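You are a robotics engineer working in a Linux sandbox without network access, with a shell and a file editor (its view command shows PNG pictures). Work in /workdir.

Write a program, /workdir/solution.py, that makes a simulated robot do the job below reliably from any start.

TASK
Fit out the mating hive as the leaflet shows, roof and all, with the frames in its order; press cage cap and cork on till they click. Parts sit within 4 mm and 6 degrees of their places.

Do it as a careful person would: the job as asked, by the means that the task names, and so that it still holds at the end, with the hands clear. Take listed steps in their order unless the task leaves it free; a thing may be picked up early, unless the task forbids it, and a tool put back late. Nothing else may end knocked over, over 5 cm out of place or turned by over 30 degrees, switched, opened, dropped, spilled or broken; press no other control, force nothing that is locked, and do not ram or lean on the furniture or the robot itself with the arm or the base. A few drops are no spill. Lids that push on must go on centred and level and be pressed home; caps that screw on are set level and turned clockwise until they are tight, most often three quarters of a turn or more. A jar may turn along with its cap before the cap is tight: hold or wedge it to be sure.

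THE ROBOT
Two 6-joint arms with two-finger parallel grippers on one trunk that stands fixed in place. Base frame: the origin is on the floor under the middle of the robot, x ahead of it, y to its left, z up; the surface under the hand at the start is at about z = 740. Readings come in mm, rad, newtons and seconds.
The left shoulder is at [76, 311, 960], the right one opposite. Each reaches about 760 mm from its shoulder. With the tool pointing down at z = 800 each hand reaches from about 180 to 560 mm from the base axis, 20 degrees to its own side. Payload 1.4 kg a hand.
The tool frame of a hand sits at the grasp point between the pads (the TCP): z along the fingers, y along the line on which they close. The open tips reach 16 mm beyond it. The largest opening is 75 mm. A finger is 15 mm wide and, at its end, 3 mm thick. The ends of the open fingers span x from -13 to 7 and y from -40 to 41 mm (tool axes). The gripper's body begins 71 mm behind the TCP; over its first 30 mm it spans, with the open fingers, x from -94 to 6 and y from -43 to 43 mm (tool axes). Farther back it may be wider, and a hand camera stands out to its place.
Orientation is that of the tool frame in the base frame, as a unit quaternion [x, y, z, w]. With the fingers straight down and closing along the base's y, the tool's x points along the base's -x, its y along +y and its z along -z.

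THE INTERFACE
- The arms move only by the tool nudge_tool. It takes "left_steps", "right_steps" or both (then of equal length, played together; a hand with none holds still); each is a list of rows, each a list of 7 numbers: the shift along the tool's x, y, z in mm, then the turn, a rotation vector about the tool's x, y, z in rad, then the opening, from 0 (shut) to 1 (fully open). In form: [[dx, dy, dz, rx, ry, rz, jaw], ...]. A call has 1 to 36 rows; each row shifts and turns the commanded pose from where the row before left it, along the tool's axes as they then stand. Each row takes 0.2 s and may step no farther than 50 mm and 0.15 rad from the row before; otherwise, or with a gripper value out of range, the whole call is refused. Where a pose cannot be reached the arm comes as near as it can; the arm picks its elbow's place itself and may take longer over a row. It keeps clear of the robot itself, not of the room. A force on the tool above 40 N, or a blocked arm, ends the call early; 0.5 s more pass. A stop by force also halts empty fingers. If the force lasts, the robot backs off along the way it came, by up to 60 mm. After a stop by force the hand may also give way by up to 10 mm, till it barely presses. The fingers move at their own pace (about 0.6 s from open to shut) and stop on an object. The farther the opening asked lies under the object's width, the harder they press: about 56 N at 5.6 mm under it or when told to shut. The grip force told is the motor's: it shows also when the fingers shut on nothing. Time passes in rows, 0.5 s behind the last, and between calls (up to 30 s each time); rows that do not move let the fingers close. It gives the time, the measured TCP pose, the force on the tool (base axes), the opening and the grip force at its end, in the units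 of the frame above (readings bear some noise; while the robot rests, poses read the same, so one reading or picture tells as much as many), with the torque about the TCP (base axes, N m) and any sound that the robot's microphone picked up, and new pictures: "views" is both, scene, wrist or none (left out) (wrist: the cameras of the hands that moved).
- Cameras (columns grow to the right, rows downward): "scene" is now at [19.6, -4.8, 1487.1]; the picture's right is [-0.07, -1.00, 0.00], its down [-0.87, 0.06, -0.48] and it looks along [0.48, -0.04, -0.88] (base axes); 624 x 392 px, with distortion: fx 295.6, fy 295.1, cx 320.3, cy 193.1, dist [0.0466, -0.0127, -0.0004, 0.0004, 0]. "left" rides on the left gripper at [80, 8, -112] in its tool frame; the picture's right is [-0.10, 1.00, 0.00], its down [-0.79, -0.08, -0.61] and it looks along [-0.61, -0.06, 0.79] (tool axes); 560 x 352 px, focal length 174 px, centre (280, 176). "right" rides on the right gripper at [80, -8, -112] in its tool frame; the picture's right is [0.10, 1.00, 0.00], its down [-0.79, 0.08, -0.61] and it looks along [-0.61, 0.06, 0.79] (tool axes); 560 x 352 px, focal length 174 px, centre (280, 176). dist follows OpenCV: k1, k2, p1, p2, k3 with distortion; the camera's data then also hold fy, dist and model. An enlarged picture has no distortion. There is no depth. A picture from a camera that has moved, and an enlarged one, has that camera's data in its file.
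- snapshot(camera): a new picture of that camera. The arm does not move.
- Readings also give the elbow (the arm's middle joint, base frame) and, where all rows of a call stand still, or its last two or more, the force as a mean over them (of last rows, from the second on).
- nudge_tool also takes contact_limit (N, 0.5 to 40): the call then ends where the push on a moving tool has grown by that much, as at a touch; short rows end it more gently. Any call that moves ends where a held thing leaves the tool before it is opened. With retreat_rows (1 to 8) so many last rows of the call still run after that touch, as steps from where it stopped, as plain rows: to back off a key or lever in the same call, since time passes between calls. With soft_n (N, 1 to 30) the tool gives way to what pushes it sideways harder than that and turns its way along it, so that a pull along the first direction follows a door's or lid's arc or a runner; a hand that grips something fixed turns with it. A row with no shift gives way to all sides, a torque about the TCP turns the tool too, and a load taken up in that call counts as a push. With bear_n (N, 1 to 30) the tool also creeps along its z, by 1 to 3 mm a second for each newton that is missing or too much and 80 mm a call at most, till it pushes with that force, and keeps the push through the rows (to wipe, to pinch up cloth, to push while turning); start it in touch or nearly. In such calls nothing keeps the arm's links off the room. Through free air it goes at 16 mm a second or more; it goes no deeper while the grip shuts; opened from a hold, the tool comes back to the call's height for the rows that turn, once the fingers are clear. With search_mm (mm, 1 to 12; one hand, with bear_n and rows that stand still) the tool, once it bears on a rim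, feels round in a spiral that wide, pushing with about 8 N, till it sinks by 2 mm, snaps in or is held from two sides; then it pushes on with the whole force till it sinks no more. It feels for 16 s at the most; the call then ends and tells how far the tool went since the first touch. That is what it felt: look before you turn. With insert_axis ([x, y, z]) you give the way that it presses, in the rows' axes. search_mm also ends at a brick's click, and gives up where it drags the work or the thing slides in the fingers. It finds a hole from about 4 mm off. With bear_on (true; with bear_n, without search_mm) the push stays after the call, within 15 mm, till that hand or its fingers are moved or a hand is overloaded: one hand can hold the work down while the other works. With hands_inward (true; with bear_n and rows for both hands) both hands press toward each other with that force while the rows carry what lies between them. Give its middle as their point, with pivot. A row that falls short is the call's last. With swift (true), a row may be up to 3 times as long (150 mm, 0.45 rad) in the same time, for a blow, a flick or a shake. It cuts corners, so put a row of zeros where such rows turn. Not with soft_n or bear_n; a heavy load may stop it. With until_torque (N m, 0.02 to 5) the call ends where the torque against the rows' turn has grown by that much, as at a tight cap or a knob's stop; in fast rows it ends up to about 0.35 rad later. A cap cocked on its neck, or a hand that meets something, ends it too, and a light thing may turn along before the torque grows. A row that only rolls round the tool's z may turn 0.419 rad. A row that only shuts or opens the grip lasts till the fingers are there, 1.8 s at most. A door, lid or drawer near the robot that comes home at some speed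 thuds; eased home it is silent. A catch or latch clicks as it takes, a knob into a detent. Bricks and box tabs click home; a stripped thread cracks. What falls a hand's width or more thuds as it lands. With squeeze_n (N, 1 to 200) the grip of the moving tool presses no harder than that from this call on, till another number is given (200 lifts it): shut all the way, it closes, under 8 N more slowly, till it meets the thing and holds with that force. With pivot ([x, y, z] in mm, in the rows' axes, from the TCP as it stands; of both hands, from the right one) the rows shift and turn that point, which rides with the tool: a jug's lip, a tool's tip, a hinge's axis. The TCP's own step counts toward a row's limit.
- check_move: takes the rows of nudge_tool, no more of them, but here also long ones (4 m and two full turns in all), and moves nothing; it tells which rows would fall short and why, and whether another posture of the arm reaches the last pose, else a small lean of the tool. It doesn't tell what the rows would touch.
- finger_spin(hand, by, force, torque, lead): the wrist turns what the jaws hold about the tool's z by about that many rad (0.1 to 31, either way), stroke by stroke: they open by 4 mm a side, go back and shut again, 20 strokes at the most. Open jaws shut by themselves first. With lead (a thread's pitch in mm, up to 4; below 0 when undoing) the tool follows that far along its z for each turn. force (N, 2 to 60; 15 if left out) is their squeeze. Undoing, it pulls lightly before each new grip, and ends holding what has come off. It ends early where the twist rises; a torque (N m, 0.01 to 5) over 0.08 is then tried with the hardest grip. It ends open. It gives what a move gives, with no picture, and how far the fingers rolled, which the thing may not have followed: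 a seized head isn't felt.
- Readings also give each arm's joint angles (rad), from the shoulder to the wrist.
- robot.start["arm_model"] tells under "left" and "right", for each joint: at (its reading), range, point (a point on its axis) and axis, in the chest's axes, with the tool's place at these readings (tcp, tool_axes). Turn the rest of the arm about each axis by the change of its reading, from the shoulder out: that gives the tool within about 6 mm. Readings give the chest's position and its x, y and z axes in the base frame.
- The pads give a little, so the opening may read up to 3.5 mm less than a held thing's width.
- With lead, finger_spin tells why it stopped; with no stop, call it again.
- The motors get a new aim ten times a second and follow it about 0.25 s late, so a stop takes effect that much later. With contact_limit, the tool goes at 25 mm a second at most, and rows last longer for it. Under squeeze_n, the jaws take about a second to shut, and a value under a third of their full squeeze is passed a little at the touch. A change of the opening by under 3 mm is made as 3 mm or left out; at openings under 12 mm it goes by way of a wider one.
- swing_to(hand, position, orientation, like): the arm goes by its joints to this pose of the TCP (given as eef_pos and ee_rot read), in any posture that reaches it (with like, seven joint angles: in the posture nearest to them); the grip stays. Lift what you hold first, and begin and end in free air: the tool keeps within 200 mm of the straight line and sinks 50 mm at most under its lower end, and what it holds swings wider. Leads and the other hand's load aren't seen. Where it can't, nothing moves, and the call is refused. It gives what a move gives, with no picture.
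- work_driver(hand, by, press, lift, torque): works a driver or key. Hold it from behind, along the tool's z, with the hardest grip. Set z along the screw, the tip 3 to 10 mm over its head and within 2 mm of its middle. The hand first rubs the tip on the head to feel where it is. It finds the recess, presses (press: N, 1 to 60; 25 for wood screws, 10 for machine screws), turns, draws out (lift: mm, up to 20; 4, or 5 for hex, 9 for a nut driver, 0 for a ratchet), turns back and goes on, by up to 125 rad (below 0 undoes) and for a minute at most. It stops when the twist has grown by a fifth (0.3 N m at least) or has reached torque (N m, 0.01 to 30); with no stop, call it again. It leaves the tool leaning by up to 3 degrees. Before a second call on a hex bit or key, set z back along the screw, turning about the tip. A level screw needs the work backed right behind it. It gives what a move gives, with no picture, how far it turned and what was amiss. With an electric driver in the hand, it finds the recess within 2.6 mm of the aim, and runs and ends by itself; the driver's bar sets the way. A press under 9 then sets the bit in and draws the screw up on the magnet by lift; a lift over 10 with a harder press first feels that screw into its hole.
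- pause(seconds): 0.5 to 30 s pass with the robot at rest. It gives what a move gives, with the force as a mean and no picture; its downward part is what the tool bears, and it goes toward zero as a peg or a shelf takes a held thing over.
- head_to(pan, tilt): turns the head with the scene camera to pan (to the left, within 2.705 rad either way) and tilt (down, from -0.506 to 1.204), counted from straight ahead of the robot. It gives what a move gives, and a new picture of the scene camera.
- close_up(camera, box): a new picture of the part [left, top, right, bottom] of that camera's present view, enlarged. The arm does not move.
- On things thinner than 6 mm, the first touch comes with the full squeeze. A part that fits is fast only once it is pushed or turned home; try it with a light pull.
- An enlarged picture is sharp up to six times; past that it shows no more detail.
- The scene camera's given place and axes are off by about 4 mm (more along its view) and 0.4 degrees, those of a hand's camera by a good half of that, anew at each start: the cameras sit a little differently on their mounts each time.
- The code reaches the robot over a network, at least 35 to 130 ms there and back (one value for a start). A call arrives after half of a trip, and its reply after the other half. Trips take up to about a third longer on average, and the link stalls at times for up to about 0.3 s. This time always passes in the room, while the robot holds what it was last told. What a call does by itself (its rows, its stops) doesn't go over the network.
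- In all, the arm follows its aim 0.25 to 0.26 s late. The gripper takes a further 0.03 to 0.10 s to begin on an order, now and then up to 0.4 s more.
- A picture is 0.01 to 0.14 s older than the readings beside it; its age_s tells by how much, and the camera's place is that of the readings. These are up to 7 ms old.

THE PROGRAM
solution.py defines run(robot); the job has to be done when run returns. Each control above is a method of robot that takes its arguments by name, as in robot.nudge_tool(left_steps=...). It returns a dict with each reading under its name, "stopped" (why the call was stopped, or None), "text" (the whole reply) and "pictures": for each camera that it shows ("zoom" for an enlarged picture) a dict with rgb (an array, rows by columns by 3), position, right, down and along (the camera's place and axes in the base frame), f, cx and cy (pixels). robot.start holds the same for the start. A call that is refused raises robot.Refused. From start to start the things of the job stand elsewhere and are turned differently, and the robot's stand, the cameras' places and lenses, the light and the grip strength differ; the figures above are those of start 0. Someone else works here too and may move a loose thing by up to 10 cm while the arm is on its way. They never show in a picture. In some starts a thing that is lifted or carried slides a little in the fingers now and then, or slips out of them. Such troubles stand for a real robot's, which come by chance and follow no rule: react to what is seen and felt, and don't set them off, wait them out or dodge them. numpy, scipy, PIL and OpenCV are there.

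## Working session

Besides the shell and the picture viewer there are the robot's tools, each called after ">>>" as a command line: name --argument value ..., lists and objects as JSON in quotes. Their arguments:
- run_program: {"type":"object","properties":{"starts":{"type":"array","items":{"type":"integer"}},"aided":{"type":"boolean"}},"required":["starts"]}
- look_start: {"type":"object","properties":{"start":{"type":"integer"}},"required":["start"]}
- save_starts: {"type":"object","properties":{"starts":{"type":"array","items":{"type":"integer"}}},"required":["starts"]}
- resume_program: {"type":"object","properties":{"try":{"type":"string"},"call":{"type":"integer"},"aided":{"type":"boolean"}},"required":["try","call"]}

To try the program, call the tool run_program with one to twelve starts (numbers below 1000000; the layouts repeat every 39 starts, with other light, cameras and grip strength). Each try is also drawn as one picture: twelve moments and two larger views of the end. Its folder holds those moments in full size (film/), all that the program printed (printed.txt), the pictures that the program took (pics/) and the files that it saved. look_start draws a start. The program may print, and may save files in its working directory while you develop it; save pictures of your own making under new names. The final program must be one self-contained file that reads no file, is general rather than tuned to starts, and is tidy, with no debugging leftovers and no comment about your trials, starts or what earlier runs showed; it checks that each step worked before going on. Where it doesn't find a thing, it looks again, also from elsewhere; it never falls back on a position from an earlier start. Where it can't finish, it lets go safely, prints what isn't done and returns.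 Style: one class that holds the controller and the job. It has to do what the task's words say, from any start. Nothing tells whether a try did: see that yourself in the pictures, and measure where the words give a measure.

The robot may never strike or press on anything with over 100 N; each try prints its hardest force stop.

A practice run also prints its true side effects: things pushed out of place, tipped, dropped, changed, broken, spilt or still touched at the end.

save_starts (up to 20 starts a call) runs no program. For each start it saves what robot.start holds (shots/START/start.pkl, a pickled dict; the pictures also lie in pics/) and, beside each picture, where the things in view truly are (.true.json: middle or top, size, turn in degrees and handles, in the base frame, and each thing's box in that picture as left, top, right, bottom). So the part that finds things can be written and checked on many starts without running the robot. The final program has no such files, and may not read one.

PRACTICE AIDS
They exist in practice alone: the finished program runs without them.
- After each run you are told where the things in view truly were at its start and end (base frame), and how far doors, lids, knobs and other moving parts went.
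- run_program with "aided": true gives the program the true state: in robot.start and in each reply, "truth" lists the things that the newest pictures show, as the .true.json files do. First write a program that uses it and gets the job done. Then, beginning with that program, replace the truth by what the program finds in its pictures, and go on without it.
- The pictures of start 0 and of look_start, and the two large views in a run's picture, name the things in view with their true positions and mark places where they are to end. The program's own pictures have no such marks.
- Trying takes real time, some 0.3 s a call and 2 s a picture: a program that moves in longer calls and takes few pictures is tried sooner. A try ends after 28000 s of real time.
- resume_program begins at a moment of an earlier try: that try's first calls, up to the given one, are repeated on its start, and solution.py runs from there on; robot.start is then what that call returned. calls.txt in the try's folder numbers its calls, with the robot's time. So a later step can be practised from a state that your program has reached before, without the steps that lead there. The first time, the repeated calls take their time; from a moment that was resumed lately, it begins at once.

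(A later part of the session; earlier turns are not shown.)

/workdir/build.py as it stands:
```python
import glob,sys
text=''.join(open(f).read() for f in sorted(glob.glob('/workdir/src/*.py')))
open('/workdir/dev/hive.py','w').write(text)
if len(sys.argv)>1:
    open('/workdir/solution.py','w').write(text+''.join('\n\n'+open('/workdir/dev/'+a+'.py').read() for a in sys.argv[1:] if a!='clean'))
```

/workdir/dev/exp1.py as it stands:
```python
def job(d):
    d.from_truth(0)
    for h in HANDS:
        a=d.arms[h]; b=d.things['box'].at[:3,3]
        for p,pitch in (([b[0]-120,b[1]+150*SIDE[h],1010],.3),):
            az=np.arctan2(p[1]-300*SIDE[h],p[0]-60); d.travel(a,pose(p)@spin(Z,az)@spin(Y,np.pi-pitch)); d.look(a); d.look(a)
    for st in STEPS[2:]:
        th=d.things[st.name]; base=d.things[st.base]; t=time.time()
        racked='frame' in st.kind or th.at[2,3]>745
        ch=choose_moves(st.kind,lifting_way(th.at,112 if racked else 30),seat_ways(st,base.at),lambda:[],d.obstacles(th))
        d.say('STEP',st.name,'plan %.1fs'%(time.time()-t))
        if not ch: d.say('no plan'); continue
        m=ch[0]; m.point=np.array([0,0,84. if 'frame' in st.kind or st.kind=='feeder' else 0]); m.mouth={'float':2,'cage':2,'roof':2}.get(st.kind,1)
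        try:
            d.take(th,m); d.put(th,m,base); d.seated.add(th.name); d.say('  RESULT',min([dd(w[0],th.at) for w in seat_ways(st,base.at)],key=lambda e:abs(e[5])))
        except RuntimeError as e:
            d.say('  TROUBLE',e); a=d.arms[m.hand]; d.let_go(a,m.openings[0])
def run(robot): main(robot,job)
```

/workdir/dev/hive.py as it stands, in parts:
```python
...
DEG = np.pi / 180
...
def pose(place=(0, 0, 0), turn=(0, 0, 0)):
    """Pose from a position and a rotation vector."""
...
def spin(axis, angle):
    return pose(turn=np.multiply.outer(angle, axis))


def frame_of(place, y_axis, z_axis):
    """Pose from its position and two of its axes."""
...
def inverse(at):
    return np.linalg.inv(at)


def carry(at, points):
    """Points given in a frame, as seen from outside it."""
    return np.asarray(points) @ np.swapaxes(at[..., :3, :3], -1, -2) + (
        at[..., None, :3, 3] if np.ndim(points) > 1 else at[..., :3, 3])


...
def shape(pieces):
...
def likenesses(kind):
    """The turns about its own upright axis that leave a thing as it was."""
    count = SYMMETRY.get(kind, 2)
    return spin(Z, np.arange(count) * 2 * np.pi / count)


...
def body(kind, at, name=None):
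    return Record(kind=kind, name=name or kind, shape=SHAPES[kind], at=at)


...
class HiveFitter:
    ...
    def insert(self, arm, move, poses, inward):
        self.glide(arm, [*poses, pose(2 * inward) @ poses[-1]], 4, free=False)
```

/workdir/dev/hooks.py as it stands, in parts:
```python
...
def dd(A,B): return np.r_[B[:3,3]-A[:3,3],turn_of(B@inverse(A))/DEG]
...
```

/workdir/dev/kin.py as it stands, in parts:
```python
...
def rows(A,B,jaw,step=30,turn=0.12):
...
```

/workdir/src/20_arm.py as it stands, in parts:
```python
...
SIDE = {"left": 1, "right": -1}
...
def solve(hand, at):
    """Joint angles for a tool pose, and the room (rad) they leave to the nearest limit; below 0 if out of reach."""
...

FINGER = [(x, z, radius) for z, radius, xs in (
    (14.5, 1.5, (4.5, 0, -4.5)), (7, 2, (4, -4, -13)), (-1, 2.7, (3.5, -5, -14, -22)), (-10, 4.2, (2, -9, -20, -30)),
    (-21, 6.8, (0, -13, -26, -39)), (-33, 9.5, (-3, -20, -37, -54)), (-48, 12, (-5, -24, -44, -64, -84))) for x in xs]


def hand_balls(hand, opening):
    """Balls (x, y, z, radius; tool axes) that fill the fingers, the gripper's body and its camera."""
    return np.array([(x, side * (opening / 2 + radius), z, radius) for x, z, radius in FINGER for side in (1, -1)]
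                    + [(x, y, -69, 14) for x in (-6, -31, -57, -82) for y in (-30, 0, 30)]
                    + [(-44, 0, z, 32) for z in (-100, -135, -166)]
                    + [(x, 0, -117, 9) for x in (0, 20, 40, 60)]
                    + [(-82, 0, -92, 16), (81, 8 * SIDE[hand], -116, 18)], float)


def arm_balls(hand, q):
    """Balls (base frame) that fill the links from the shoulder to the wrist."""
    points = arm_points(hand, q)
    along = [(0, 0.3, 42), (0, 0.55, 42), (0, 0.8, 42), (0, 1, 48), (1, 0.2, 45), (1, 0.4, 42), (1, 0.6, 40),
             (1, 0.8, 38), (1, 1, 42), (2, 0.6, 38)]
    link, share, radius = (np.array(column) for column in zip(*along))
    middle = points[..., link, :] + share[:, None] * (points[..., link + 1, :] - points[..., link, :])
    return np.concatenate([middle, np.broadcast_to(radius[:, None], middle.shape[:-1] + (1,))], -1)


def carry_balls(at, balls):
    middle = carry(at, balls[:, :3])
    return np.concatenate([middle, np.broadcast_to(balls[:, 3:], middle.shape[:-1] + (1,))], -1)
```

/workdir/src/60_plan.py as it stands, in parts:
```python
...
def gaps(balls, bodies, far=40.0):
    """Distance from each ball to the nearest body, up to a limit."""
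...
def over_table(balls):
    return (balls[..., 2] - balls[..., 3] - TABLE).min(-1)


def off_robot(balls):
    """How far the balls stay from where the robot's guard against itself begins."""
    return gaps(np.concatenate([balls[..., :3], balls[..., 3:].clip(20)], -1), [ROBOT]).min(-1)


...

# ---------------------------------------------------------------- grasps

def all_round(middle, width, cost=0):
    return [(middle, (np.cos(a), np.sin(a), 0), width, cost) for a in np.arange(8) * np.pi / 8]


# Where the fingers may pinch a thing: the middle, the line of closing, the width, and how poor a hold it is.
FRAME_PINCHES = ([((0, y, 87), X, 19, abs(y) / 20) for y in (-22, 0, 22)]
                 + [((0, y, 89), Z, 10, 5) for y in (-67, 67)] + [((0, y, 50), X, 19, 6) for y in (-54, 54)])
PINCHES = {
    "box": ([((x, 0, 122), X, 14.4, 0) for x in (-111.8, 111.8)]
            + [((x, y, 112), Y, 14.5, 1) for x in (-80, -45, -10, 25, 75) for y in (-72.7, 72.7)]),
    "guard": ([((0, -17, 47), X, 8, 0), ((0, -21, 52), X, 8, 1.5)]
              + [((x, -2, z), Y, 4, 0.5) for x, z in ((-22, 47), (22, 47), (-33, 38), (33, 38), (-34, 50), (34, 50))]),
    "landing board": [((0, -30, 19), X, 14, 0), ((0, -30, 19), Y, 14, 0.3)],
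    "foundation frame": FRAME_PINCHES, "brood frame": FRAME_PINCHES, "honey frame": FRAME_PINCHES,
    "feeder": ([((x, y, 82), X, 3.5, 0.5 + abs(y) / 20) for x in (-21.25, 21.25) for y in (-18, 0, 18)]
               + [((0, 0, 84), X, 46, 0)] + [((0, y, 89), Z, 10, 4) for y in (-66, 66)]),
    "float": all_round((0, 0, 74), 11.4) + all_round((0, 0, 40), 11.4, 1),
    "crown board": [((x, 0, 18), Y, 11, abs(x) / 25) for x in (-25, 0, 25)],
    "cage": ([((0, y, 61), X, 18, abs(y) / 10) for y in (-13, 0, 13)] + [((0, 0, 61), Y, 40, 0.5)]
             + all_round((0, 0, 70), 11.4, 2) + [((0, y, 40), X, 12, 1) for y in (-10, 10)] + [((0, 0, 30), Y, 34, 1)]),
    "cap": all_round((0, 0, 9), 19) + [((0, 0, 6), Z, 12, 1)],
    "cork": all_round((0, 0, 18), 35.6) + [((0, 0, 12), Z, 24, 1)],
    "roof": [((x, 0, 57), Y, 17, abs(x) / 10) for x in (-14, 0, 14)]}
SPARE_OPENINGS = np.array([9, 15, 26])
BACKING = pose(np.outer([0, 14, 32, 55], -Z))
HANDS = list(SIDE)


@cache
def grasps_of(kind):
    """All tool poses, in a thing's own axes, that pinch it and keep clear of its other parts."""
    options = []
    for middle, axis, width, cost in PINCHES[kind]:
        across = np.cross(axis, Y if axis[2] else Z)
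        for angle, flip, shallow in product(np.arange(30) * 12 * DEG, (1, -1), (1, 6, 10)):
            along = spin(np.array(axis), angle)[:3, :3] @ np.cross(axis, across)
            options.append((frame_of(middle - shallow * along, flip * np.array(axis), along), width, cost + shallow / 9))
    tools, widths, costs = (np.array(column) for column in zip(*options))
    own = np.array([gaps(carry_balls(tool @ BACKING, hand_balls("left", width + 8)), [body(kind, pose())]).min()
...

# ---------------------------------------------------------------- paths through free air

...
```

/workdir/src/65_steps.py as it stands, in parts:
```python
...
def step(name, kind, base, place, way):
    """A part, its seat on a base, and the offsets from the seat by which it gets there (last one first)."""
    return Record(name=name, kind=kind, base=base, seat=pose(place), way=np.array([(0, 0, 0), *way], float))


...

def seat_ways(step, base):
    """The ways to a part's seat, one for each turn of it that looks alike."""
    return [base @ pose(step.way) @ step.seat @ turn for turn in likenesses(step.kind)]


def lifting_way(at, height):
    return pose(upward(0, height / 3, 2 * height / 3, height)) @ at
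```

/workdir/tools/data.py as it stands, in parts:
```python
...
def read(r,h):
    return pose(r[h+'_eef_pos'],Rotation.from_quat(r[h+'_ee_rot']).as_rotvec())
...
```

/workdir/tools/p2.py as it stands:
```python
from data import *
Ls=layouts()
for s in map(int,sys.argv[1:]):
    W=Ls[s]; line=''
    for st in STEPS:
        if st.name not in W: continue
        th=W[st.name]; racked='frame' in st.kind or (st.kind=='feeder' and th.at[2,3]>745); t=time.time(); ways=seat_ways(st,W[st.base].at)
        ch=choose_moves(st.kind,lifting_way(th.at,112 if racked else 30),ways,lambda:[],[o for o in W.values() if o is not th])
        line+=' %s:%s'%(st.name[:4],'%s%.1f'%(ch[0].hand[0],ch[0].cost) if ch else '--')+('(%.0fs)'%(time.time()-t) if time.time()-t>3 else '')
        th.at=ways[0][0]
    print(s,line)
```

```bash
cd /workdir && python3 - <<'E'
s=open('src/20_arm.py').read()
a=s.index('FINGER = ['); b=s.index('def arm_balls')
s=s[:a]+'''FINGER = [(x, z, radius) for z, radius, xs in (
    (14.5, 1.5, (4.5, 0, -4.5)), (7, 2, (4, -4, -13)), (-1, 2.7, (3.5, -5, -14, -22)), (-10, 4.2, (2, -9, -20, -30)),
    (-21, 6.8, (0, -13, -26, -39)), (-33, 9.5, (-3, -20, -37, -54)), (-48, 12, (-5, -24, -44, -64, -84))) for x in xs]
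HAND = np.array([(x, side * radius, z, radius) for x, z, radius in FINGER for side in (1, -1)]
                + [(x, y, -69, 14) for x in (-6, -31, -57, -82) for y in (-30, 0, 30)]
                + [(-44, 0, z, 32) for z in (-100, -135, -166)] + [(x, 0, -117, 9) for x in (0, 20, 40, 60)]
                + [(-82, 0, -92, 16), (81, 8, -116, 18)], float)
PARTING = np.outer(np.r_[[0.5, -0.5] * len(FINGER), np.zeros(len(HAND) - 2 * len(FINGER))], [0, 1, 0, 0])


def hand_balls(hand, opening):
    """Balls (x, y, z, radius; tool axes) that fill the fingers, the gripper's body and its camera."""
    return (HAND + np.multiply.outer(opening, PARTING)) * [1, SIDE[hand], 1, 1]


'''+s[b:]
s=s.replace('''    middle = carry(at, balls[:, :3])
    return np.concatenate([middle, np.broadcast_to(balls[:, 3:], middle.shape[:-1] + (1,))], -1)''','''    middle = carry(at, balls[..., :3])
    return np.concatenate([middle, np.broadcast_to(balls[..., 3:], middle.shape[:-1] + (1,))], -1)''')
open('src/20_arm.py','w').write(s)

s=open('src/60_plan.py').read()
a=s.index('# ---------------------------------------------------------------- grasps'); b=s.index('# ---------------------------------------------------------------- paths through')
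s=s[:a]+'''# ---------------------------------------------------------------- grasps

def all_round(middle, width, cost):
    return [(middle, np.array([np.cos(a), np.sin(a), 0]), width, cost) for a in np.arange(6) * np.pi / 6]


# Where the fingers may pinch a thing: the middle, the line of closing, the width, and how poor a hold it is.
FRAME_PINCHES = [((0, 0, 87), X, 19, 0), ((0, 22, 87), X, 19, 1.5), ((0, 67, 89), Z, 10, 5), ((0, 54, 50), X, 19, 6)]
PINCHES = {
    "box": ([((x, 0, 120), X, 14.4, 0) for x in (-111.8, 111.8)]
            + [((x, y, 110), Y, 14.5, 1) for x in (-80, -10, 75) for y in (-72.7, 72.7)]),
    "guard": ([((0, -17, 47), X, 8, 0), ((0, -21, 52), X, 8, 0.5)]
              + [((side * x, -2, z), Y, 4, 0.5) for x, z in ((22, 46), (31, 38), (32, 48)) for side in (1, -1)]),
    "landing board": [((0, -30, 19), X, 14, 0), ((0, -30, 19), Y, 14, 0.3)],
    "foundation frame": FRAME_PINCHES, "brood frame": FRAME_PINCHES, "honey frame": FRAME_PINCHES,
    "feeder": [((0, 0, 84), X, 46, 0), ((21.25, 0, 82), X, 3.5, 0.5), ((21.25, -20, 82), X, 3.5, 1.5),
               ((21.25, 20, 82), X, 3.5, 1.5), ((0, 66, 89), Z, 10, 4)],
    "float": all_round((0, 0, 78), 11.4, 0) + all_round((0, 0, 40), 11.4, 1),
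    "crown board": [((x, 0, 18), Y, 11, abs(x) / 20) for x in (-25, 0, 25)],
    "cage": ([((0, 0, 62), X, 18, 0), ((0, 13, 62), X, 18, 1), ((0, 0, 62), Y, 40, 0.5), ((0, 10, 40), X, 12, 1),
              ((0, 0, 30), Y, 34, 1)] + all_round((0, 0, 69), 11.4, 1)),
    "cap": [((0, 0, 8), X, 19, 0), ((0, 0, 6), Z, 12, 1)],
    "cork": [((0, 0, 18), X, 35.6, 0), ((0, 0, 12), Z, 24, 1)],
    "roof": [((0, 0, 57), Y, 17, 0), ((14, 0, 57), Y, 17, 2)]}
PAD = np.array([(x, 0, z, 0) for x in np.arange(-5, 6, 2) for z in np.arange(-5, 16, 2)], float)
SPARE_OPENINGS = np.array([9, 15, 26])
BACKING = pose(np.outer([0, 14, 32, 55], -Z))
HANDS = list(SIDE)


@cache
def grasps_of(kind):
    """Tool poses in a thing's own axes that pinch it well; those that its symmetry makes alike share a row."""
    options = []
    for middle, axis, width, cost in PINCHES[kind]:
        for angle, flip, shallow in product(np.arange(30) * 12 * DEG, (1, -1), (1, 6, 10, 13)):
            along = carry(spin(axis, angle), X if axis[2] else Z)
            options.append((frame_of(middle - shallow * along, flip * axis, along), width, cost))
    tools, widths, costs = (np.array(column) for column in zip(*options))
    itself = [body(kind, pose())]
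    own = gaps(carry_balls(tools[:, None] @ BACKING, hand_balls("left", widths[:, None] + 8)), itself, 4.0).min((1, 2))
    pads = PAD + np.multiply.outer(widths[:, None] / 2 - 1.2, [0, 1, 0, 0])
    area = 4 * (gaps(carry_balls(tools, pads), itself, 1.0) < 0).sum(1)
    keep = (own > 2) & (area >= 36)
    tools = likenesses(kind) @ tools[keep, None]
    return Record(tools=tools.reshape(-1, 4, 4), alike=tools.shape[1], widths=np.repeat(widths[keep], tools.shape[1]),
                  costs=np.repeat(costs[keep] + (4 - own[keep]) / 2 + 130 / area[keep], tools.shape[1]))


def strain(room):
    """The cost of coming close to a joint's limit."""
    return np.where(room > 0.05, 2 * ((0.3 - room).clip(0) / 0.2) ** 2, np.inf)


def rough_costs(grasps, ways):
    """For each way (poses of a thing, from its rest outward), hand and grasp: a cost that heeds only reach and table."""
    costs, heights = np.full((len(ways), 2, len(grasps.tools)), np.inf), {}
    for row, way in zip(costs, ways):
        level = way[0, 2].round(3).tobytes()
        if level not in heights:
            heights[level] = over_table(carry_balls(way[0] @ grasps.tools, hand_balls("left", grasps.widths + 9)))
        above = np.flatnonzero(heights[level] > 0.5)
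        for side, hand in enumerate(HANDS):
            some = above[solve(hand, way[0] @ grasps.tools[above])[1] > 0.05]
            tools = np.array([way[0] @ grasps.tools[some] @ BACKING[-1], *(way[[0, -1], None] @ grasps.tools[some])])
            row[side, some] = strain(solve(hand, tools)[1].min(0)) + grasps.costs[some] + 1 + tools[1, :, 2, 2]
    return costs


def exact_costs(tools, widths, way, hand, obstacles):
    """What nearness to other things adds to the cost of some grasps, and the best opening for each."""
    empty, laden = way[0] @ tools[:, None] @ BACKING, way @ tools[:, None]
    q, room = solve(hand, np.concatenate([empty, laden], 1))
    links = arm_balls(hand, q)[..., 4:, :]

    def hands(poses, spare):
        return carry_balls(poses, hand_balls(hand, widths[:, None] + spare))

    def clearance(balls):
        return gaps(balls, obstacles, 13.0).min((1, 2))

    margins = np.array([np.minimum(clearance(hands(empty, spare)), spare / 2) for spare in SPARE_OPENINGS])
    margin = np.minimum(margins.max(0), np.minimum(clearance(hands(laden, 0)), clearance(links) - 4))
    own = off_robot(np.concatenate([hands(np.concatenate([empty, laden], 1), 9), links], 2)).min(1)
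    allowed = (margin > 1) & (own > 3) & (room.min(1) > 0.05) & (over_table(links).min(1) > 10)
    spare = SPARE_OPENINGS[(margins + 0.02 * SPARE_OPENINGS[:, None]).argmax(0)]
    return np.where(allowed, ((8 - margin).clip(0) / 4) ** 2 + (15 - own).clip(0) / 6, np.inf), widths + spare


def choose_moves(grasps, start, goal, stops, obstacles):
    """The best chain of moves that takes a thing from one way to another, by as few of the stops as will do.

    Each move tells the hand, the grasp, the ways that it leaves and joins, and the opening at both.
    """
    ways, count = [start, goal], len(grasps.tools)
    costs = rough_costs(grasps, ways).reshape(2, -1, grasps.alike)
    openings, sifted = np.zeros_like(costs), set()

    def make_exact(row, other):
        flat = costs[row].reshape(2, count)
        for side, hand in enumerate(HANDS):
            if (row, side) not in sifted:
                sifted.add((row, side))
                some = np.flatnonzero(np.isfinite(flat[side]))
                balls = carry_balls(ways[row][0] @ grasps.tools[some], hand_balls(hand, grasps.widths[some] + 9))
                flat[side, some[(gaps(balls, obstacles, 2.0).min(1) < 1) | (off_robot(balls) < 3)]] = np.inf
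        merits = np.where(openings[row] > 0, np.inf, costs[row] + costs[other].min(1, keepdims=True)).ravel()
        best = np.argsort(merits)[:min(30, np.isfinite(merits).sum())]
        for side, hand in enumerate(HANDS):
            some = best[best // count == side] % count
            if len(some):
                extra, opening = exact_costs(grasps.tools[some], grasps.widths[some], ways[row], hand, obstacles)
                flat[side, some] += extra
                openings[row].reshape(2, count)[side, some] = opening

    def best_chain(length):
        layers, least = [np.array([0])] + [np.arange(2, len(ways))] * (length - 1) + [np.array([1])], costs.min(2)
        reached, holding = [np.zeros(1)], []
        for here, there in zip(layers, layers[1:]):
            holding.append((reached[-1][:, None] + least[here]).min(0))
            reached.append((holding[-1] + least[there]).min(1))
        row, chain = 1, []
        for layer, held, before in zip(layers[-2::-1], holding[::-1], reached[-2::-1]):
            hold = (held + least[row]).argmin()
            chain.insert(0, (layer[(before + least[layer, hold]).argmin()], row, hold))
            row = chain[0][0]
        return reached[-1][0], chain

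    def move(source, target, hold):
        options = [hold * grasps.alike + costs[row, hold].argmin() for row in (source, target)]
        first, second = (grasps.tools[option % count] for option in options)
        return Record(hand=HANDS[options[0] // count], tool=first, width=grasps.widths[options[0] % count],
                      leave=ways[source], join=ways[target] @ second @ inverse(first), last=target == 1,
                      openings=[openings[row].ravel()[option] for row, option in zip((source, target), options)],
                      cost=costs[[source, target], hold].min(1).sum())

    for length in (1, 2, 3):
        if length == 2:
            ways += stops() if np.isfinite(costs).any((1, 2)).all() else []
            if len(ways) == 2:
                return None
            costs = np.r_[costs, rough_costs(grasps, ways[2:]).reshape(len(ways) - 2, -1, grasps.alike)]
            openings = np.r_[openings, np.zeros_like(costs[2:])]
        for _ in range(80):
            total, chain = best_chain(length)
            if np.isinf(total):
                break
            unsure = [(row, other) for *rows, hold in chain for row, other in (rows, rows[::-1])
                      if not openings[row, hold, costs[row, hold].argmin()]]
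            if not unsure:
                return [move(*link) for link in chain]
            for row, other in unsure:
                make_exact(row, other)
    return None


'''+s[b:]
open('src/60_plan.py','w').write(s)
s=open('src/65_steps.py').read()
a=s.index('def seat_ways'); b=s.index('def lifting_way')
s=s[:a]+'''def seat_way(step, base):
    return base @ pose(step.way) @ step.seat


'''+s[b:]
open('src/65_steps.py','w').write(s)
s=open('dev/exp1.py').read()
s=s.replace("choose_moves(st.kind,","choose_moves(grasps_of(st.kind),").replace("30),seat_ways(st,base.at)","30),seat_way(st,base.at)").replace("dd(w[0],th.at) for w in seat_ways(st,base.at)]","dd(w,th.at) for w in seat_way(st,base.at)[0]@likenesses(st.kind)]")
open('dev/exp1.py','w').write(s)
s=open('tools/p2.py').read()
s=s.replace("choose_moves(st.kind,","choose_moves(grasps_of(st.kind),").replace("seat_ways","seat_way").replace("ways[0][0]","ways[0]")
open('tools/p2.py','w').write(s)
E
python3 build.py hooks exp1; cd tools; time python3 p2.py 0 2 9 10 11 20 24 26 29 31 34 35
```

```text
0  guar:-- land:-- foun:l2.9 broo:l3.0 seco:l2.9 hone:l2.9 feed:r3.1 floa:-- crow:r6.6 cage:-- cork:r4.6 cap:r5.6 roof:r2.4
2  guar:-- land:-- foun:l3.1 broo:l3.9 seco:l3.3 hone:-- feed:-- floa:r4.8 crow:r3.2 cage:-- cork:r4.0 cap:-- roof:--
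9  guar:-- land:-- foun:l2.9 broo:l4.3 seco:l2.9 hone:l4.6 feed:l5.0 floa:-- crow:r1.6 cage:l6.6 cork:-- cap:r5.0 roof:r1.5
10  guar:-- land:-- foun:-- broo:l3.6 seco:-- hone:-- feed:r4.4 floa:-- crow:r6.2 cage:-- cork:r6.0 cap:r5.4 roof:r1.7
11  guar:-- land:-- foun:l2.9 broo:l3.2 seco:l2.9 hone:l3.5 feed:l7.2 floa:-- crow:r2.0 cage:-- cork:-- cap:r8.5 roof:r1.6
20  guar:-- land:-- foun:l2.9 broo:l2.9 seco:l2.9 hone:l2.9 feed:l3.5 floa:r4.8 crow:l2.1 cage:l6.9 cork:r6.5 cap:l5.3 roof:r1.8
24  guar:-- land:-- foun:l2.9 broo:l3.1 seco:l2.9 hone:l3.3 feed:l6.7 floa:-- crow:r1.4 cage:-- cork:r3.6 cap:l4.9 roof:r4.3
26  guar:-- land:-- foun:l3.4 broo:l3.8 seco:l7.7 hone:-- feed:-- floa:r4.8 crow:r6.5 cage:-- cork:l9.1 cap:r4.9 roof:r3.9
29  guar:-- land:-- foun:l2.9 broo:l3.0 seco:l2.9 hone:l4.6 feed:-- floa:r4.6 crow:r1.4 cage:-- cork:r3.6 cap:r6.7 roof:r2.2
31  guar:-- land:-- foun:l3.7 broo:l4.7 seco:l6.7 hone:l11.2 feed:l4.6 floa:r5.5 crow:r5.8 cage:l7.2 cork:r3.8 cap:r5.9 roof:r1.5
34  guar:-- land:-- foun:l4.4 broo:l6.8 seco:-- hone:-- feed:-- floa:r4.5 crow:r1.8 cage:r12.0 cork:r3.5 cap:r4.9 roof:r2.9
35  guar:-- land:-- foun:l2.9 broo:l2.9 seco:l2.9 hone:l2.9 feed:l2.9 floa:r4.8 crow:r3.7 cage:l10.4 cork:r4.0 roof:--
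real	0m20.654s
user	0m21.938s
sys	0m1.344s
```

>>> run_program --starts '[20,0,9,31]' --aided true

```text
start 20: the program ran to its end; ended at 406 s after 211 calls; force stops 1, the hardest at 41 N; side effects: none; picture: runs/016_start20/film.png
truly, at the start (base frame, mm): hive box middle [436.0, 50.0, 807.0], turned -90.0 degrees; landing board middle [545.0, 288.0, 753.0], turned -9.0 degrees; mouse guard middle [428.0, 572.0, 745.0], turned 158.0 degrees; foundation frame middle [366.0, 400.0, 797.0], turned -88.0 degrees; brood frame middle [369.0, 320.0, 797.0], turned -88.0 degrees; brood frame middle [364.0, 440.0, 797.0], turned -88.0 degrees; honey frame middle [367.0, 360.0, 797.0], turned -88.0 degrees; frame feeder middle [370.0, 265.0, 797.0], turned -88.0 degrees; feeder float middle [295.0, 87.0, 782.0], turned -1.0 degrees; crown board middle [325.0, -298.0, 755.0], turned -91.0 degrees; queen cage middle [530.0, 500.0, 776.0], turned 41.0 degrees; hive roof middle [546.0, -264.0, 773.0], turned -99.0 degrees; cage cap middle [363.0, -111.0, 746.0], turned -8.0 degrees; feed cork middle [258.0, 177.0, 752.0], turned -6.0 degrees; frame rack middle [367.0, 350.0, 787.0], turned -88.0 degrees; parts block middle [550.0, 410.0, 752.0], turned -90.0 degrees
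truly, at the end (base frame, mm): hive box middle [433.0, 33.0, 807.0], turned -82.0 degrees; landing board middle [545.0, 288.0, 753.0], turned -9.0 degrees; mouse guard middle [428.0, 572.0, 745.0], turned 158.0 degrees; foundation frame middle [426.0, 112.0, 824.0], turned -82.0 degrees; brood frame middle [431.0, 78.0, 824.0], turned -82.0 degrees; brood frame middle [443.0, 44.0, 875.0], turned -82.0 degrees; honey frame middle [367.0, 360.0, 797.0], turned -88.0 degrees; frame feeder middle [446.0, -5.0, 880.0], turned -91.0 degrees; feeder float middle [585.0, -71.0, 782.0], turned -83.0 degrees; crown board middle [333.0, -251.0, 755.0], turned -99.0 degrees; queen cage middle [530.0, 500.0, 776.0], turned 41.0 degrees; hive roof middle [320.0, -292.0, 803.0], turned 90.0 degrees; cage cap middle [931.0, -203.0, 749.0], turned 118.0 degrees; feed cork middle [359.0, -330.0, 752.0], turned -63.0 degrees; frame rack middle [367.0, 350.0, 787.0], turned -88.0 degrees

start 0: the program ran to its end; ended at 278 s after 165 calls; force stops 0; side effects: none; picture: runs/016_start0/film.png
truly, at the start (base frame, mm): hive box middle [496.0, 12.0, 807.0], turned -83.0 degrees; landing board middle [617.0, 245.0, 753.0], turned 170.0 degrees; mouse guard middle [760.0, 351.0, 745.0], turned -179.0 degrees; foundation frame middle [457.0, 357.0, 797.0], turned -97.0 degrees; brood frame middle [447.0, 278.0, 797.0], turned -97.0 degrees; brood frame middle [462.0, 397.0, 797.0], turned -97.0 degrees; honey frame middle [452.0, 317.0, 797.0], turned -97.0 degrees; frame feeder middle [321.0, 204.0, 787.0], turned 1.0 degrees; feeder float middle [642.0, -65.0, 782.0], turned 1.0 degrees; crown board middle [378.0, -388.0, 755.0], turned -86.0 degrees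; queen cage middle [659.0, 61.0, 776.0], turned 108.0 degrees; hive roof middle [653.0, -393.0, 773.0], turned -35.0 degrees; cage cap middle [436.0, -223.0, 746.0], turned 62.0 degrees; feed cork middle [345.0, -88.0, 752.0], turned -13.0 degrees; frame rack middle [451.0, 307.0, 787.0], turned -97.0 degrees; parts block middle [600.0, 360.0, 752.0], turned -90.0 degrees
truly, at the end (base frame, mm): hive box middle [496.0, 12.0, 807.0], turned -83.0 degrees; landing board middle [617.0, 245.0, 753.0], turned 170.0 degrees; mouse guard middle [760.0, 351.0, 745.0], turned -179.0 degrees; foundation frame middle [493.0, 93.0, 824.0], turned -83.0 degrees; brood frame middle [495.0, 57.0, 824.0], turned -83.0 degrees; brood frame middle [504.0, 17.0, 834.0], turned -83.0 degrees; honey frame middle [452.0, 317.0, 797.0], turned -97.0 degrees; hive roof middle [500.0, 7.0, 907.0], turned 98.0 degrees; cage cap middle [436.0, -223.0, 746.0], turned 62.0 degrees; leaflet middle [834.0, 16.0, 873.0], turned -84.0 degrees; frame rack middle [451.0, 307.0, 787.0], turned -97.0 degrees

start 9: the program ran to its end; ended at 251 s after 144 calls; force stops 0; side effects: none; picture: runs/016_start9/film.png
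truly, at the start (base frame, mm): hive box middle [409.0, 9.0, 807.0], turned -100.0 degrees; landing board middle [477.0, 230.0, 753.0], turned 93.0 degrees; mouse guard middle [516.0, 478.0, 760.0], turned -114.0 degrees; foundation frame middle [305.0, 433.0, 797.0], turned -86.0 degrees; brood frame middle [311.0, 353.0, 797.0], turned -86.0 degrees; brood frame middle [303.0, 473.0, 797.0], turned -86.0 degrees; honey frame middle [308.0, 393.0, 797.0], turned -86.0 degrees; frame feeder middle [315.0, 299.0, 797.0], turned -86.0 degrees; feeder float middle [236.0, 149.0, 782.0], turned 128.0 degrees; crown board middle [304.0, -292.0, 755.0], turned -88.0 degrees; queen cage middle [589.0, 183.0, 776.0], turned 51.0 degrees; hive roof middle [555.0, -331.0, 773.0], turned -7.0 degrees; cage cap middle [605.0, -154.0, 746.0], turned 107.0 degrees; feed cork middle [236.0, -18.0, 752.0], turned -166.0 degrees; frame rack middle [309.0, 383.0, 787.0], turned -86.0 degrees; parts block middle [461.0, 443.0, 752.0], turned -88.0 degrees
truly, at the end (base frame, mm): hive box middle [399.0, 7.0, 807.0], turned -99.0 degrees; landing board middle [477.0, 230.0, 753.0], turned 93.0 degrees; mouse guard middle [516.0, 478.0, 760.0], turned -114.0 degrees; foundation frame middle [417.0, 83.0, 827.0], turned -101.0 degrees; brood frame middle [412.0, 52.0, 824.0], turned -99.0 degrees; brood frame middle [413.0, 24.0, 881.0], turned -121.0 degrees; honey frame middle [308.0, 393.0, 797.0], turned -86.0 degrees; frame feeder middle [393.0, -66.0, 824.0], turned -98.0 degrees; feeder float middle [236.0, 149.0, 782.0], turned 128.0 degrees; crown board middle [405.0, 5.0, 904.0], turned -100.0 degrees; queen cage middle [589.0, 183.0, 776.0], turned 51.0 degrees; hive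 roof middle [401.0, -11.0, 930.0], turned 80.0 degrees; feed cork middle [236.0, -18.0, 752.0], turned -166.0 degrees; frame rack middle [309.0, 383.0, 787.0], turned -86.0 degrees; parts block middle [461.0, 443.0, 752.0], turned -88.0 degrees

start 31: the program ran to its end; ended at 310 s after 180 calls; force stops 0; side effects: none; picture: runs/016_start31/film.png
truly, at the start (base frame, mm): hive box middle [386.0, -28.0, 807.0], turned -91.0 degrees; landing board middle [555.0, 140.0, 753.0], turned -99.0 degrees; mouse guard middle [634.0, 291.0, 745.0], turned -84.0 degrees; foundation frame middle [302.0, 336.0, 797.0], turned -84.0 degrees; brood frame middle [310.0, 256.0, 797.0], turned -84.0 degrees; brood frame middle [298.0, 375.0, 797.0], turned -84.0 degrees; honey frame middle [306.0, 296.0, 797.0], turned -84.0 degrees; frame feeder middle [541.0, -24.0, 787.0], turned -160.0 degrees; feeder float middle [253.0, -38.0, 782.0], turned 0.0 degrees; crown board middle [278.0, -402.0, 755.0], turned -90.0 degrees; queen cage middle [468.0, 163.0, 776.0], turned -140.0 degrees; hive roof middle [513.0, -322.0, 773.0], turned -90.0 degrees; cage cap middle [316.0, -186.0, 746.0], turned 135.0 degrees; feed cork middle [267.0, -221.0, 752.0], turned 172.0 degrees; frame rack middle [307.0, 286.0, 787.0], turned -84.0 degrees; parts block middle [500.0, 310.0, 752.0], turned -90.0 degrees
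truly, at the end (base frame, mm): hive box middle [387.0, -29.0, 807.0], turned -90.0 degrees; landing board middle [555.0, 140.0, 753.0], turned -99.0 degrees; mouse guard middle [634.0, 291.0, 745.0], turned -84.0 degrees; foundation frame middle [391.0, 51.0, 824.0], turned -90.0 degrees; brood frame middle [392.0, 17.0, 824.0], turned -90.0 degrees; brood frame middle [391.0, -19.0, 824.0], turned -90.0 degrees; honey frame middle [392.0, -54.0, 824.0], turned -90.0 degrees; frame feeder middle [392.0, -103.0, 824.0], turned -90.0 degrees; feeder float middle [388.0, -106.0, 846.0], turned -90.0 degrees; crown board middle [281.0, -399.0, 755.0], turned -88.0 degrees; queen cage middle [468.0, 163.0, 776.0], turned -140.0 degrees; hive roof middle [500.0, -326.0, 773.0], turned -88.0 degrees; cage cap middle [316.0, -186.0, 746.0], turned 135.0 degrees; feed cork middle [336.0, -248.0, 752.0], turned 173.0 degrees; frame rack middle [307.0, 286.0, 787.0], turned -84.0 degrees; leaflet middle [753.0, -16.0, 873.0], turned -97.0 degrees
```

```bash
cd /workdir && cut -c1-230 runs/016_start31/log.txt | head -130
```

```text
4|8   look l [-7.7 -2.2  2.4  0.1 -1.1  1.3]  box 0.51/158 guar 0.52/75 broo 0.53/111 hone 0.65/22 floa 0.57/101 cage 0.48/64 rack 0.45/74 part 0.76/132 
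       
5|8   look l [-0.6 -0.6  0.1 -0.1 -0.1  0.2]  box 0.51/161 guar 0.52/73 broo 0.54/107 hone 0.69/21 floa 0.55/100 cage 0.47/63 rack 0.43/72 part 0.83/132 
       
8|17   look r [ 0.  -1.  -1.   0.9  0.3  0.3]  box 0.61/170 broo 0.54/204 floa 0.56/100 crow 0.72/42 roof 0.80/309 cap 0.77/23 cork 0.80/36 rack 0.60/226 
       
9|17   look r [-0.3  0.5 -0.1  0.1 -0.  -0.2]  box 0.59/169 broo 0.56/206 floa 0.58/104 crow 0.70/42 roof 0.79/309 cap 0.75/23 cork 0.77/39 rack 0.62/227 
       
9|17 STEP foundation frame plan 0.2s
9|17 TAKE foundation frame left cost 3.7 open [np.float64(34.0), np.float64(28.0)] tool [-0.  -2.1 96.8] z [ 2.1  0.2 -9.8]
12|25   look l [-2.   4.9  1.3 -0.4 -0.2 -0.2]  box 0.56/113 foun 0.63/176 broo 0.63/200 seco 0.52/240 hone 0.44/219 feed 0.58/38 floa 0.47/39 cage 0.49/60 rack 0.46/313 
       foundation frame err[-0.  -0.3  0. ] tilt 0/0 rel[-0.1 -0.6 -0.5]
14|28   settle 2.0 -> 1.6 in 1
15|30   settle 1.5 -> 1.5 in 0
17|34   opening 18.1
19|39   look l [-0.3 -3.1 -4.2 -0.1  0.1 -0. ] grip[ 1.   1.2  0.  -0.4 -0.4 -0.2] box 0.60/195 foun 0.44/140 broo 0.62/90 seco 0.35/8 hone 0.71/52 crow 0.56/51 cage 0.59/71 cap 0.74/11 cork 0.72/7 rack 0.57/61 
       foundation frame err[ 0.6 -0.3 -0.4] tilt 1/0 rel[ 1.  -0.1 -0.9] TRUE in box [-78.1  -1.9 149.4] yaw 0 ; box err[-0.3 -0.2  0.5] tilt 0/0
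20|42   settle 1.6 -> 1.6 in 0
21|42   look l [-0.4 -0.4  0.2  0.1 -0.  -0.1] grip[ 1.2 -0.3 -1.1  0.2  0.5  0.4] box 0.57/257 foun 0.56/104 broo 0.61/66 hone 0.00/0 crow 0.00/0 cage 0.56/105 cap 0.76/14 cork 0.37/4 rack 0.61/61 
       foundation frame err[-0.2  0.5  0.8] tilt 1/1 rel[-0.1  0.7  0.3] TRUE in box [-77.1  -1.8  57.5] yaw 0
23|44   settle 3.0 -> 0.8 in 2
28|50   look l [ 1.1 -0.  -1.3 -0.   0.1  0.2]  box 0.59/227 foun 0.60/149 broo 0.56/125 seco 0.00/0 hone 0.75/37 crow 0.55/14 cap 0.79/20 cork 0.53/38 rack 0.62/54 
       foundation frame err[-2.2 -1.4  2.4] tilt 0/1 rel[-1.6 -0.5  1.9] TRUE in box [-80.1  -0.9  37.5] yaw 0
28|50   RESULT [-2.7 -0.7  2.4 -0.2  0.5  0. ]
28|50 STEP brood frame plan 0.2s
28|50 TAKE brood frame left cost 4.8 open [np.float64(34.0), np.float64(28.0)] tool [-0.  -1.2 92.9] z [ 2.1  0.2 -9.8]
30|53   look l [-0.7  0.2  1.6  0.  -0.  -0.1]  box 0.56/155 foun 0.55/109 broo 0.65/169 seco 0.58/263 hone 0.51/229 floa 0.39/138 cage 0.24/31 roof 0.00/0 rack 0.48/300 
       brood frame err[ 0.2 -0.2  0. ] tilt 0/0 rel[ 0.4 -0.2 -0.5]
32|56   settle 2.5 -> 0.5 in 1
34|59   settle 3.2 -> 0.8 in 1
36|64   opening 18.5
38|68   look l [ 1.2 -0.8 -1.8  0.1  0.4  0. ] grip[-2.4  0.4 -0.6 -0.5 -0.6 -0.4] box 0.64/180 foun 0.45/244 broo 0.51/117 seco 0.00/0 hone 0.59/62 crow 0.59/53 cage 0.69/72 roof 0.78/243 cap 0.76/14 rack 0.56/63 
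       brood frame err[ 1.8  0.2 -0.9] tilt 0/0 rel[ 1.9  0.7 -1.4] TRUE in box [-45.1  -0.3 153.4] yaw 1 ; box err[-0.1 -0.4  0.5] tilt 0/0
40|72   settle 2.8 -> 1.7 in 1
41|72   look l [ 0.1  0.  -0.1 -0.  -0.  -0. ] grip[ 0.8 -0.2 -1.   0.1  0.2 -0.1] box 0.58/260 foun 0.41/187 broo 0.61/105 hone 0.48/13 crow 0.45/8 cage 0.69/77 cap 0.79/22 cork 0.59/20 rack 0.64/54 
       brood frame err[ 0.3 -0.9  0.7] tilt 1/0 rel[ 0.5 -0.3  0.2] TRUE in box [-45.   -2.3  52.5] yaw 0
47|78   settle 1.8 -> 1.1 in 6
52|84   look l [-0.1  0.2 -1.   0.2  0.1  0. ]  box 0.59/224 foun 0.52/159 broo 0.59/159 hone 0.45/32 crow 0.59/44 cage 0.59/77 cap 0.77/22 cork 0.65/51 rack 0.63/68 
       brood frame err[-1.1  0.6  1.6] tilt 0/1 rel[-1.   1.   1.1] TRUE in box [-45.1   0.7  37.5] yaw 0
52|84   RESULT [-0.6  1.5  1.6  0.6  0.6  0. ]
52|84 STEP second brood frame plan 0.0s
52|84 TAKE second brood frame left cost 6.7 open [np.float64(45.0), np.float64(28.0)] tool [ 0.  17.9 96.1] z [ 4.   0.4 -9.1]
54|88   look l [-0.6  1.5  1.5 -0.4 -0.1  0.2]  box 0.56/65 foun 0.35/88 broo 0.52/66 seco 0.69/173 hone 0.50/259 feed 0.71/26 cage 0.47/64 rack 0.48/256 part 0.54/37 
       second brood frame err[-0.1  0.9  0. ] tilt 0/0 rel[ 0.   0.9 -0.5]
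56|91   settle 2.4 -> 1.5 in 1
57|94   settle 1.6 -> 1.6 in 0
59|98   opening 18.5
61|104   look l [-0.5 -0.6 -0.2  0.1  0.2  0.1] grip[-0.8  0.3  0.7 -0.3 -0.2 -0.5] box 0.70/102 foun 0.52/162 broo 0.50/191 seco 0.45/125 feed 0.68/66 crow 0.70/17 cage 0.60/79 roof 0.76/239 rack 0.54/19 part 0.84/167 
       second brood frame err[ 0.4 -0.4 -0.6] tilt 1/0 rel[ 0.5 -0.4 -1.1] TRUE in box [-10.   -2.7 153.4] yaw 1 ; box err[-0.1  0.   0.5] tilt 0/0
63|108   settle 3.2 -> 1.7 in 1
64|108   look l [-0.6 -0.   0.6  0.3  0.1 -0.3] grip[ 1.  -0.  -0.  -0.   0.3 -0.1] box 0.62/227 foun 0.68/153 broo 0.46/223 seco 0.54/114 crow 0.00/0 cage 0.72/19 roof 0.73/137 rack 0.54/21 part 0.85/142 
       second brood frame err[0.4 0.5 0.5] tilt 1/1 rel[0.7 0.4 0. ] TRUE in box [-10.1  -1.7  52.5] yaw 0
67|112   settle 1.6 -> 0.8 in 3
72|118   look l [ 0.6 -0.3 -0.  -0.1  0.2  0.3]  box 0.64/201 foun 0.65/152 broo 0.44/209 seco 0.61/134 crow 0.61/45 cage 0.68/50 roof 0.76/200 cap 0.81/9 rack 0.63/40 
       second brood frame err[-1.4 -0.7  1.9] tilt 0/1 rel[-1.1 -0.5  1.4] TRUE in box [-10.1  -0.7  37.5] yaw 0
72|118   RESULT [-2.1 -0.6  1.9 -0.2  0.5  0.1]
72|118 STEP honey frame plan 0.3s
72|118 TAKE honey frame left cost 11.6 open [np.float64(45.0), np.float64(28.0)] tool [ 0.  21.6 87.9] z [ 4.   0.4 -9.1]
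74|122   look l [ 0.3  0.7  1.3 -0.2 -0.4 -0.2]  box 0.46/107 foun 0.47/111 broo 0.49/107 seco 0.56/84 hone 0.64/157 feed 0.56/5 cage 0.42/61 rack 0.46/268 part 0.62/45 
       honey frame err[-0.  -0.3  0. ] tilt 0/0 rel[-0.1 -0.3 -0.5]
76|125   settle 3.2 -> 1.2 in 1
78|128   settle 1.9 -> 1.2 in 1
80|132   opening 18.6
82|138   look l [-0.  -0.9 -0.7  0.2  0.1  0. ] grip[-1.6  0.6 -0.1 -0.1  0.1  0.3] box 0.68/101 foun 0.68/141 broo 0.55/182 seco 0.46/208 hone 0.44/121 crow 0.65/19 cage 0.69/67 roof 0.76/250 rack 0.55/9 part 0.85/180 
       honey frame err[-0.1 -0.4 -0.6] tilt 1/1 rel[-0.  -0.4 -1.1] TRUE in box [ 23.9  -1.1 152.4] yaw 0 ; box err[-0.1 -0.1  0.5] tilt 0/0
86|146   settle 5.8 -> 3.0 in 3
87|146   look l [ 0.8  0.7 -1.   0.2  0.2  0.1] grip[ 1.5 -0.3 -1.4  0.3  1.  -0. ] box 0.64/214 foun 0.66/147 broo 0.65/154 seco 0.49/208 hone 0.48/131 crow 0.47/12 cage 0.00/0 roof 0.73/171 rack 0.00/0 
       honey frame err[-0.6  0.4  0.4] tilt 1/1 rel[-0.3  0.1 -0.1] TRUE in box [26.9  1.  52.5] yaw 0
88|147   settle 2.5 -> 0.8 in 1
93|153   look l [-0.  -0.1 -0.8  0.   0.1 -0.1]  box 0.65/194 foun 0.64/145 broo 0.63/162 seco 0.45/186 hone 0.59/140 crow 0.57/60 cage 0.72/1 cap 0.78/14 rack 0.50/14 
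       honey frame err[-0.4 -0.6  0.6] tilt 0/1 rel[-0.4 -0.5  0.1] TRUE in box [24.9  0.9 37.5] yaw 0
93|153   RESULT [-0.  -0.7  0.6 -0.4  0.5 -0.2]
93|153 STEP feeder plan 0.4s
93|153 TAKE feeder left cost 4.6 open [np.float64(29.5), np.float64(12.5)] tool [-21.2  -5.9  90.1] z [ 2.  -5.5 -8.1]
95|159   look l [-1.9 -4.8  3.6  0.9 -0.1 -0. ]  box 0.51/169 foun 0.61/56 broo 0.53/77 seco 0.46/108 hone 0.61/117 feed 0.75/156 floa 0.00/0 cap 0.00/0 cork 0.00/0 
       feeder err[ 0.7 -0.9  0. ] tilt 0/0 rel[ 0.4 -1.5 -0.5] TRUE in box [ -6.7 150.4   0.5] yaw -69
99|164   settle 3.4 -> 1.8 in 3
103|169   settle 4.5 -> 1.8 in 3
105|171   opening 2.9
107|178   look l [-0.4 -0.5 -0.1 -0.1  0.2 -0.1] grip[ 3.3  0.1  2.  -0.4  1.8  0. ] box 0.63/66 foun 0.69/136 broo 0.67/139 seco 0.58/168 hone 0.43/135 feed 0.70/125 crow 0.77/13 cage 0.78/22 roof 0.73/224 rack 0.74/9 
       feeder err[ 0.7 -1.  -0.5] tilt 4/4 rel[ 1.6 -0.9 -1. ] TRUE in box [ 70.   -4.3 137.5] yaw 0 ; box err[-0.9 -0.2  0.5] tilt 0/0
110|183   settle 2.6 -> 1.6 in 2
111|183   look l [-0.6  1.1 -1.2  0.2  0.1  0.1] grip[-0.3 -0.1  0.3  0.2  0.2  0. ] box 0.64/138 foun 0.65/102 broo 0.59/115 seco 0.63/105 hone 0.42/107 feed 0.70/84 crow 0.63/49 cage 0.00/0 rack 0.00/0 
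       feeder err[0.3 0.1 0.1] tilt 0/0 rel[ 0.3  0.4 -0.4] TRUE in box [74.  -2.2 51.5] yaw 1
114|186   settle 3.4 -> 0.7 in 3
119|192   look l [-0.5 -0.5 -1.3  0.  -0.  -0.1]  box 0.69/143 foun 0.59/120 broo 0.60/112 seco 0.59/109 hone 0.47/107 feed 0.75/66 crow 0.63/82 cap 0.78/18 rack 0.70/6 
       feeder err[ 0.4 -0.3  0.7] tilt 0/0 rel[ 0.4 -0.   0.2] TRUE in box [75.  -1.2 37.5] yaw 0
119|192   RESULT [-1.3  0.2  0.7  0.2 -0.   0.2]
119|192 STEP float plan 0.8s
119|192 TAKE float right cost 5.4 open [np.float64(37.4), np.float64(20.4)] tool [-0.  -2.1 87.8] z [-0.   2.1 -9.8]
122|207   look r [ 0.1 -0.6 -0.2 -0.3 -0.1  0.1]  box 0.68/135 land 0.00/0 foun 0.67/112 broo 0.59/153 seco 0.73/157 hone 0.60/162 feed 0.82/83 floa 0.48/119 cage 0.00/0 
       float err[-0.5  0.2  0. ] tilt 0/0 rel[-0.6  0.5 -0.5] TRUE in box [  12.3 -137.3    0.5] yaw 91
123|208   settle 1.4 -> 1.4 in 0
125|211   settle 2.2 -> 0.7 in 1
127|214   opening 10.5
129|222   look r [-1.2  0.  -0.4  0.2 -0.1  0.4] grip[ 0.5  0.5 -5.3 -0.4 -0.6  0.3] box 0.66/169 foun 0.75/162 broo 0.70/176 seco 0.65/184 hone 0.42/267 feed 0.69/94 floa 0.63/136 crow 0.72/49 cap 0.77/13 rack 0.63/71 
       float err[-1.6 -1.1  3.2] tilt 1/1 rel[-1.9 -0.6  2.7] TRUE in box [ 74.   -4.2 155.5] yaw 1 ; feeder err[-0.1 -0.4  0.7] tilt 0/0 rel[-0.3  0.1  0.2] TRUE in box [75.  -1.2 37.5] yaw 0
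132|226   settle 2.2 -> 1.4 in 2
133|226   look r [ 0.1 -0.3 -0.4 -0.   0.1 -0.2] grip[ 1.4 -0.6 -2.2  0.3  0.2 -0.4] box 0.71/188 foun 0.73/161 broo 0.70/178 seco 0.69/184 hone 0.43/250 feed 0.80/132 floa 0.69/141 crow 0.71/49 cap 0.72/17 
       float err[-2.6 -0.9  6. ] tilt 1/1 rel[-2.7 -0.4  5.5] TRUE in box [ 76.   -1.2 130.5] yaw 0
137|230   settle 3.6 -> 0.6 in 4
142|240   look r [ 0.5 -0.2 -0.9 -0.1 -0.  -0.1]  box 0.71/140 foun 0.70/153 broo 0.68/166 seco 0.69/165 hone 0.58/139 feed 0.66/91 floa 0.34/75 crow 0.71/90 cork 0.80/46 
       float err[-31.1  -1.2 -12.4] tilt 64/6 rel[-30.3  -1.7 -12.9] TRUE in box [77.  -3.5 64.5] yaw 0
142|240   RESULT [-38.4  -4.7  11.2  -1.4   6.2  -2.1]
142|240 STEP crown board plan 0.2s
142|240 TAKE crown board right cost 5.9 open [np.float64(37.0), np.float64(37.0)] tool [-22.9   0.   27.8] z [-0.   2.1 -9.8]
144|245   look r [-1.3 -1.3 -0.5  1.  -0.5 -0.5]  box 0.44/35 seco 0.04/13 hone 0.06/21 feed 0.41/16 floa 0.00/0 crow 0.62/175 roof 0.61/189 cap 0.81/3 cork 0.53/40 
       crown board err[-1.1  1.   0. ] tilt 0/0 rel[-0.2  0.5 -0.5]
146|248   settle 3.7 -> 1.6 in 1
149|252   settle 2.6 -> 1.3 in 2
151|255    ! nudge_tool stopped in row 6 (right hand): the held thing left the tool; the commanded pose is now the measured one ['stopped in row 6 (right hand): the held thing left the tool; the commanded pose is now the measured 
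152|256   TROUBLE the right arm was stopped: stopped in row 6 (right hand): the held thing left the tool; the commanded pose is now the measured one
155|260 STEP cage plan 0.3s
155|260 no plan
155|260 STEP cork plan 0.4s
155|260 TAKE cork right cost 3.8 open [np.float64(61.6), np.float64(44.6)] tool [ 0.7 -2.6 30.7] z [ 0.3 -2.1 -9.8]
158|270   look r [ 2.6 -1.5  1.8  0.3 -0.6 -0.3]  box 0.69/42 feed 0.84/3 floa 0.04/32 crow 0.16/89 roof 0.68/148 cap 0.75/34 cork 0.03/58 
       cork err[-68.9  27.1   0. ] tilt 0/0 rel[-68.5  25.9  -0.5]
160|273   settle 2.3 -> 0.9 in 1
163|277   settle 2.1 -> 0.9 in 2
164|279   TROUBLE the cork isn't between the fingers
167|283 STEP cap plan 0.3s
167|283 no plan
167|283 STEP roof plan 0.1s
167|283 TAKE roof right cost 1.5 open [np.float64(43.0), np.float64(43.0)] tool [-2.1  0.  66.8] z [ 0.  -2.1 -9.8]
170|292   look r [-0.8  0.5 -3.2  0.1  0.2 -0.4]  box 0.60/33 broo 0.00/0 seco 0.27/1 hone 0.53/71 feed 0.67/54 floa 0.04/13 crow 0.08/181 roof 0.92/160 cork 0.01/50 
       roof err[-0.8  0.9  0. ] tilt 0/0 rel[-0.5 -0.5 -0.5]
171|294   settle 1.0 -> 1.0 in 0
173|297   settle 2.6 -> 1.3 in 1
175|300   opening 17.8
```

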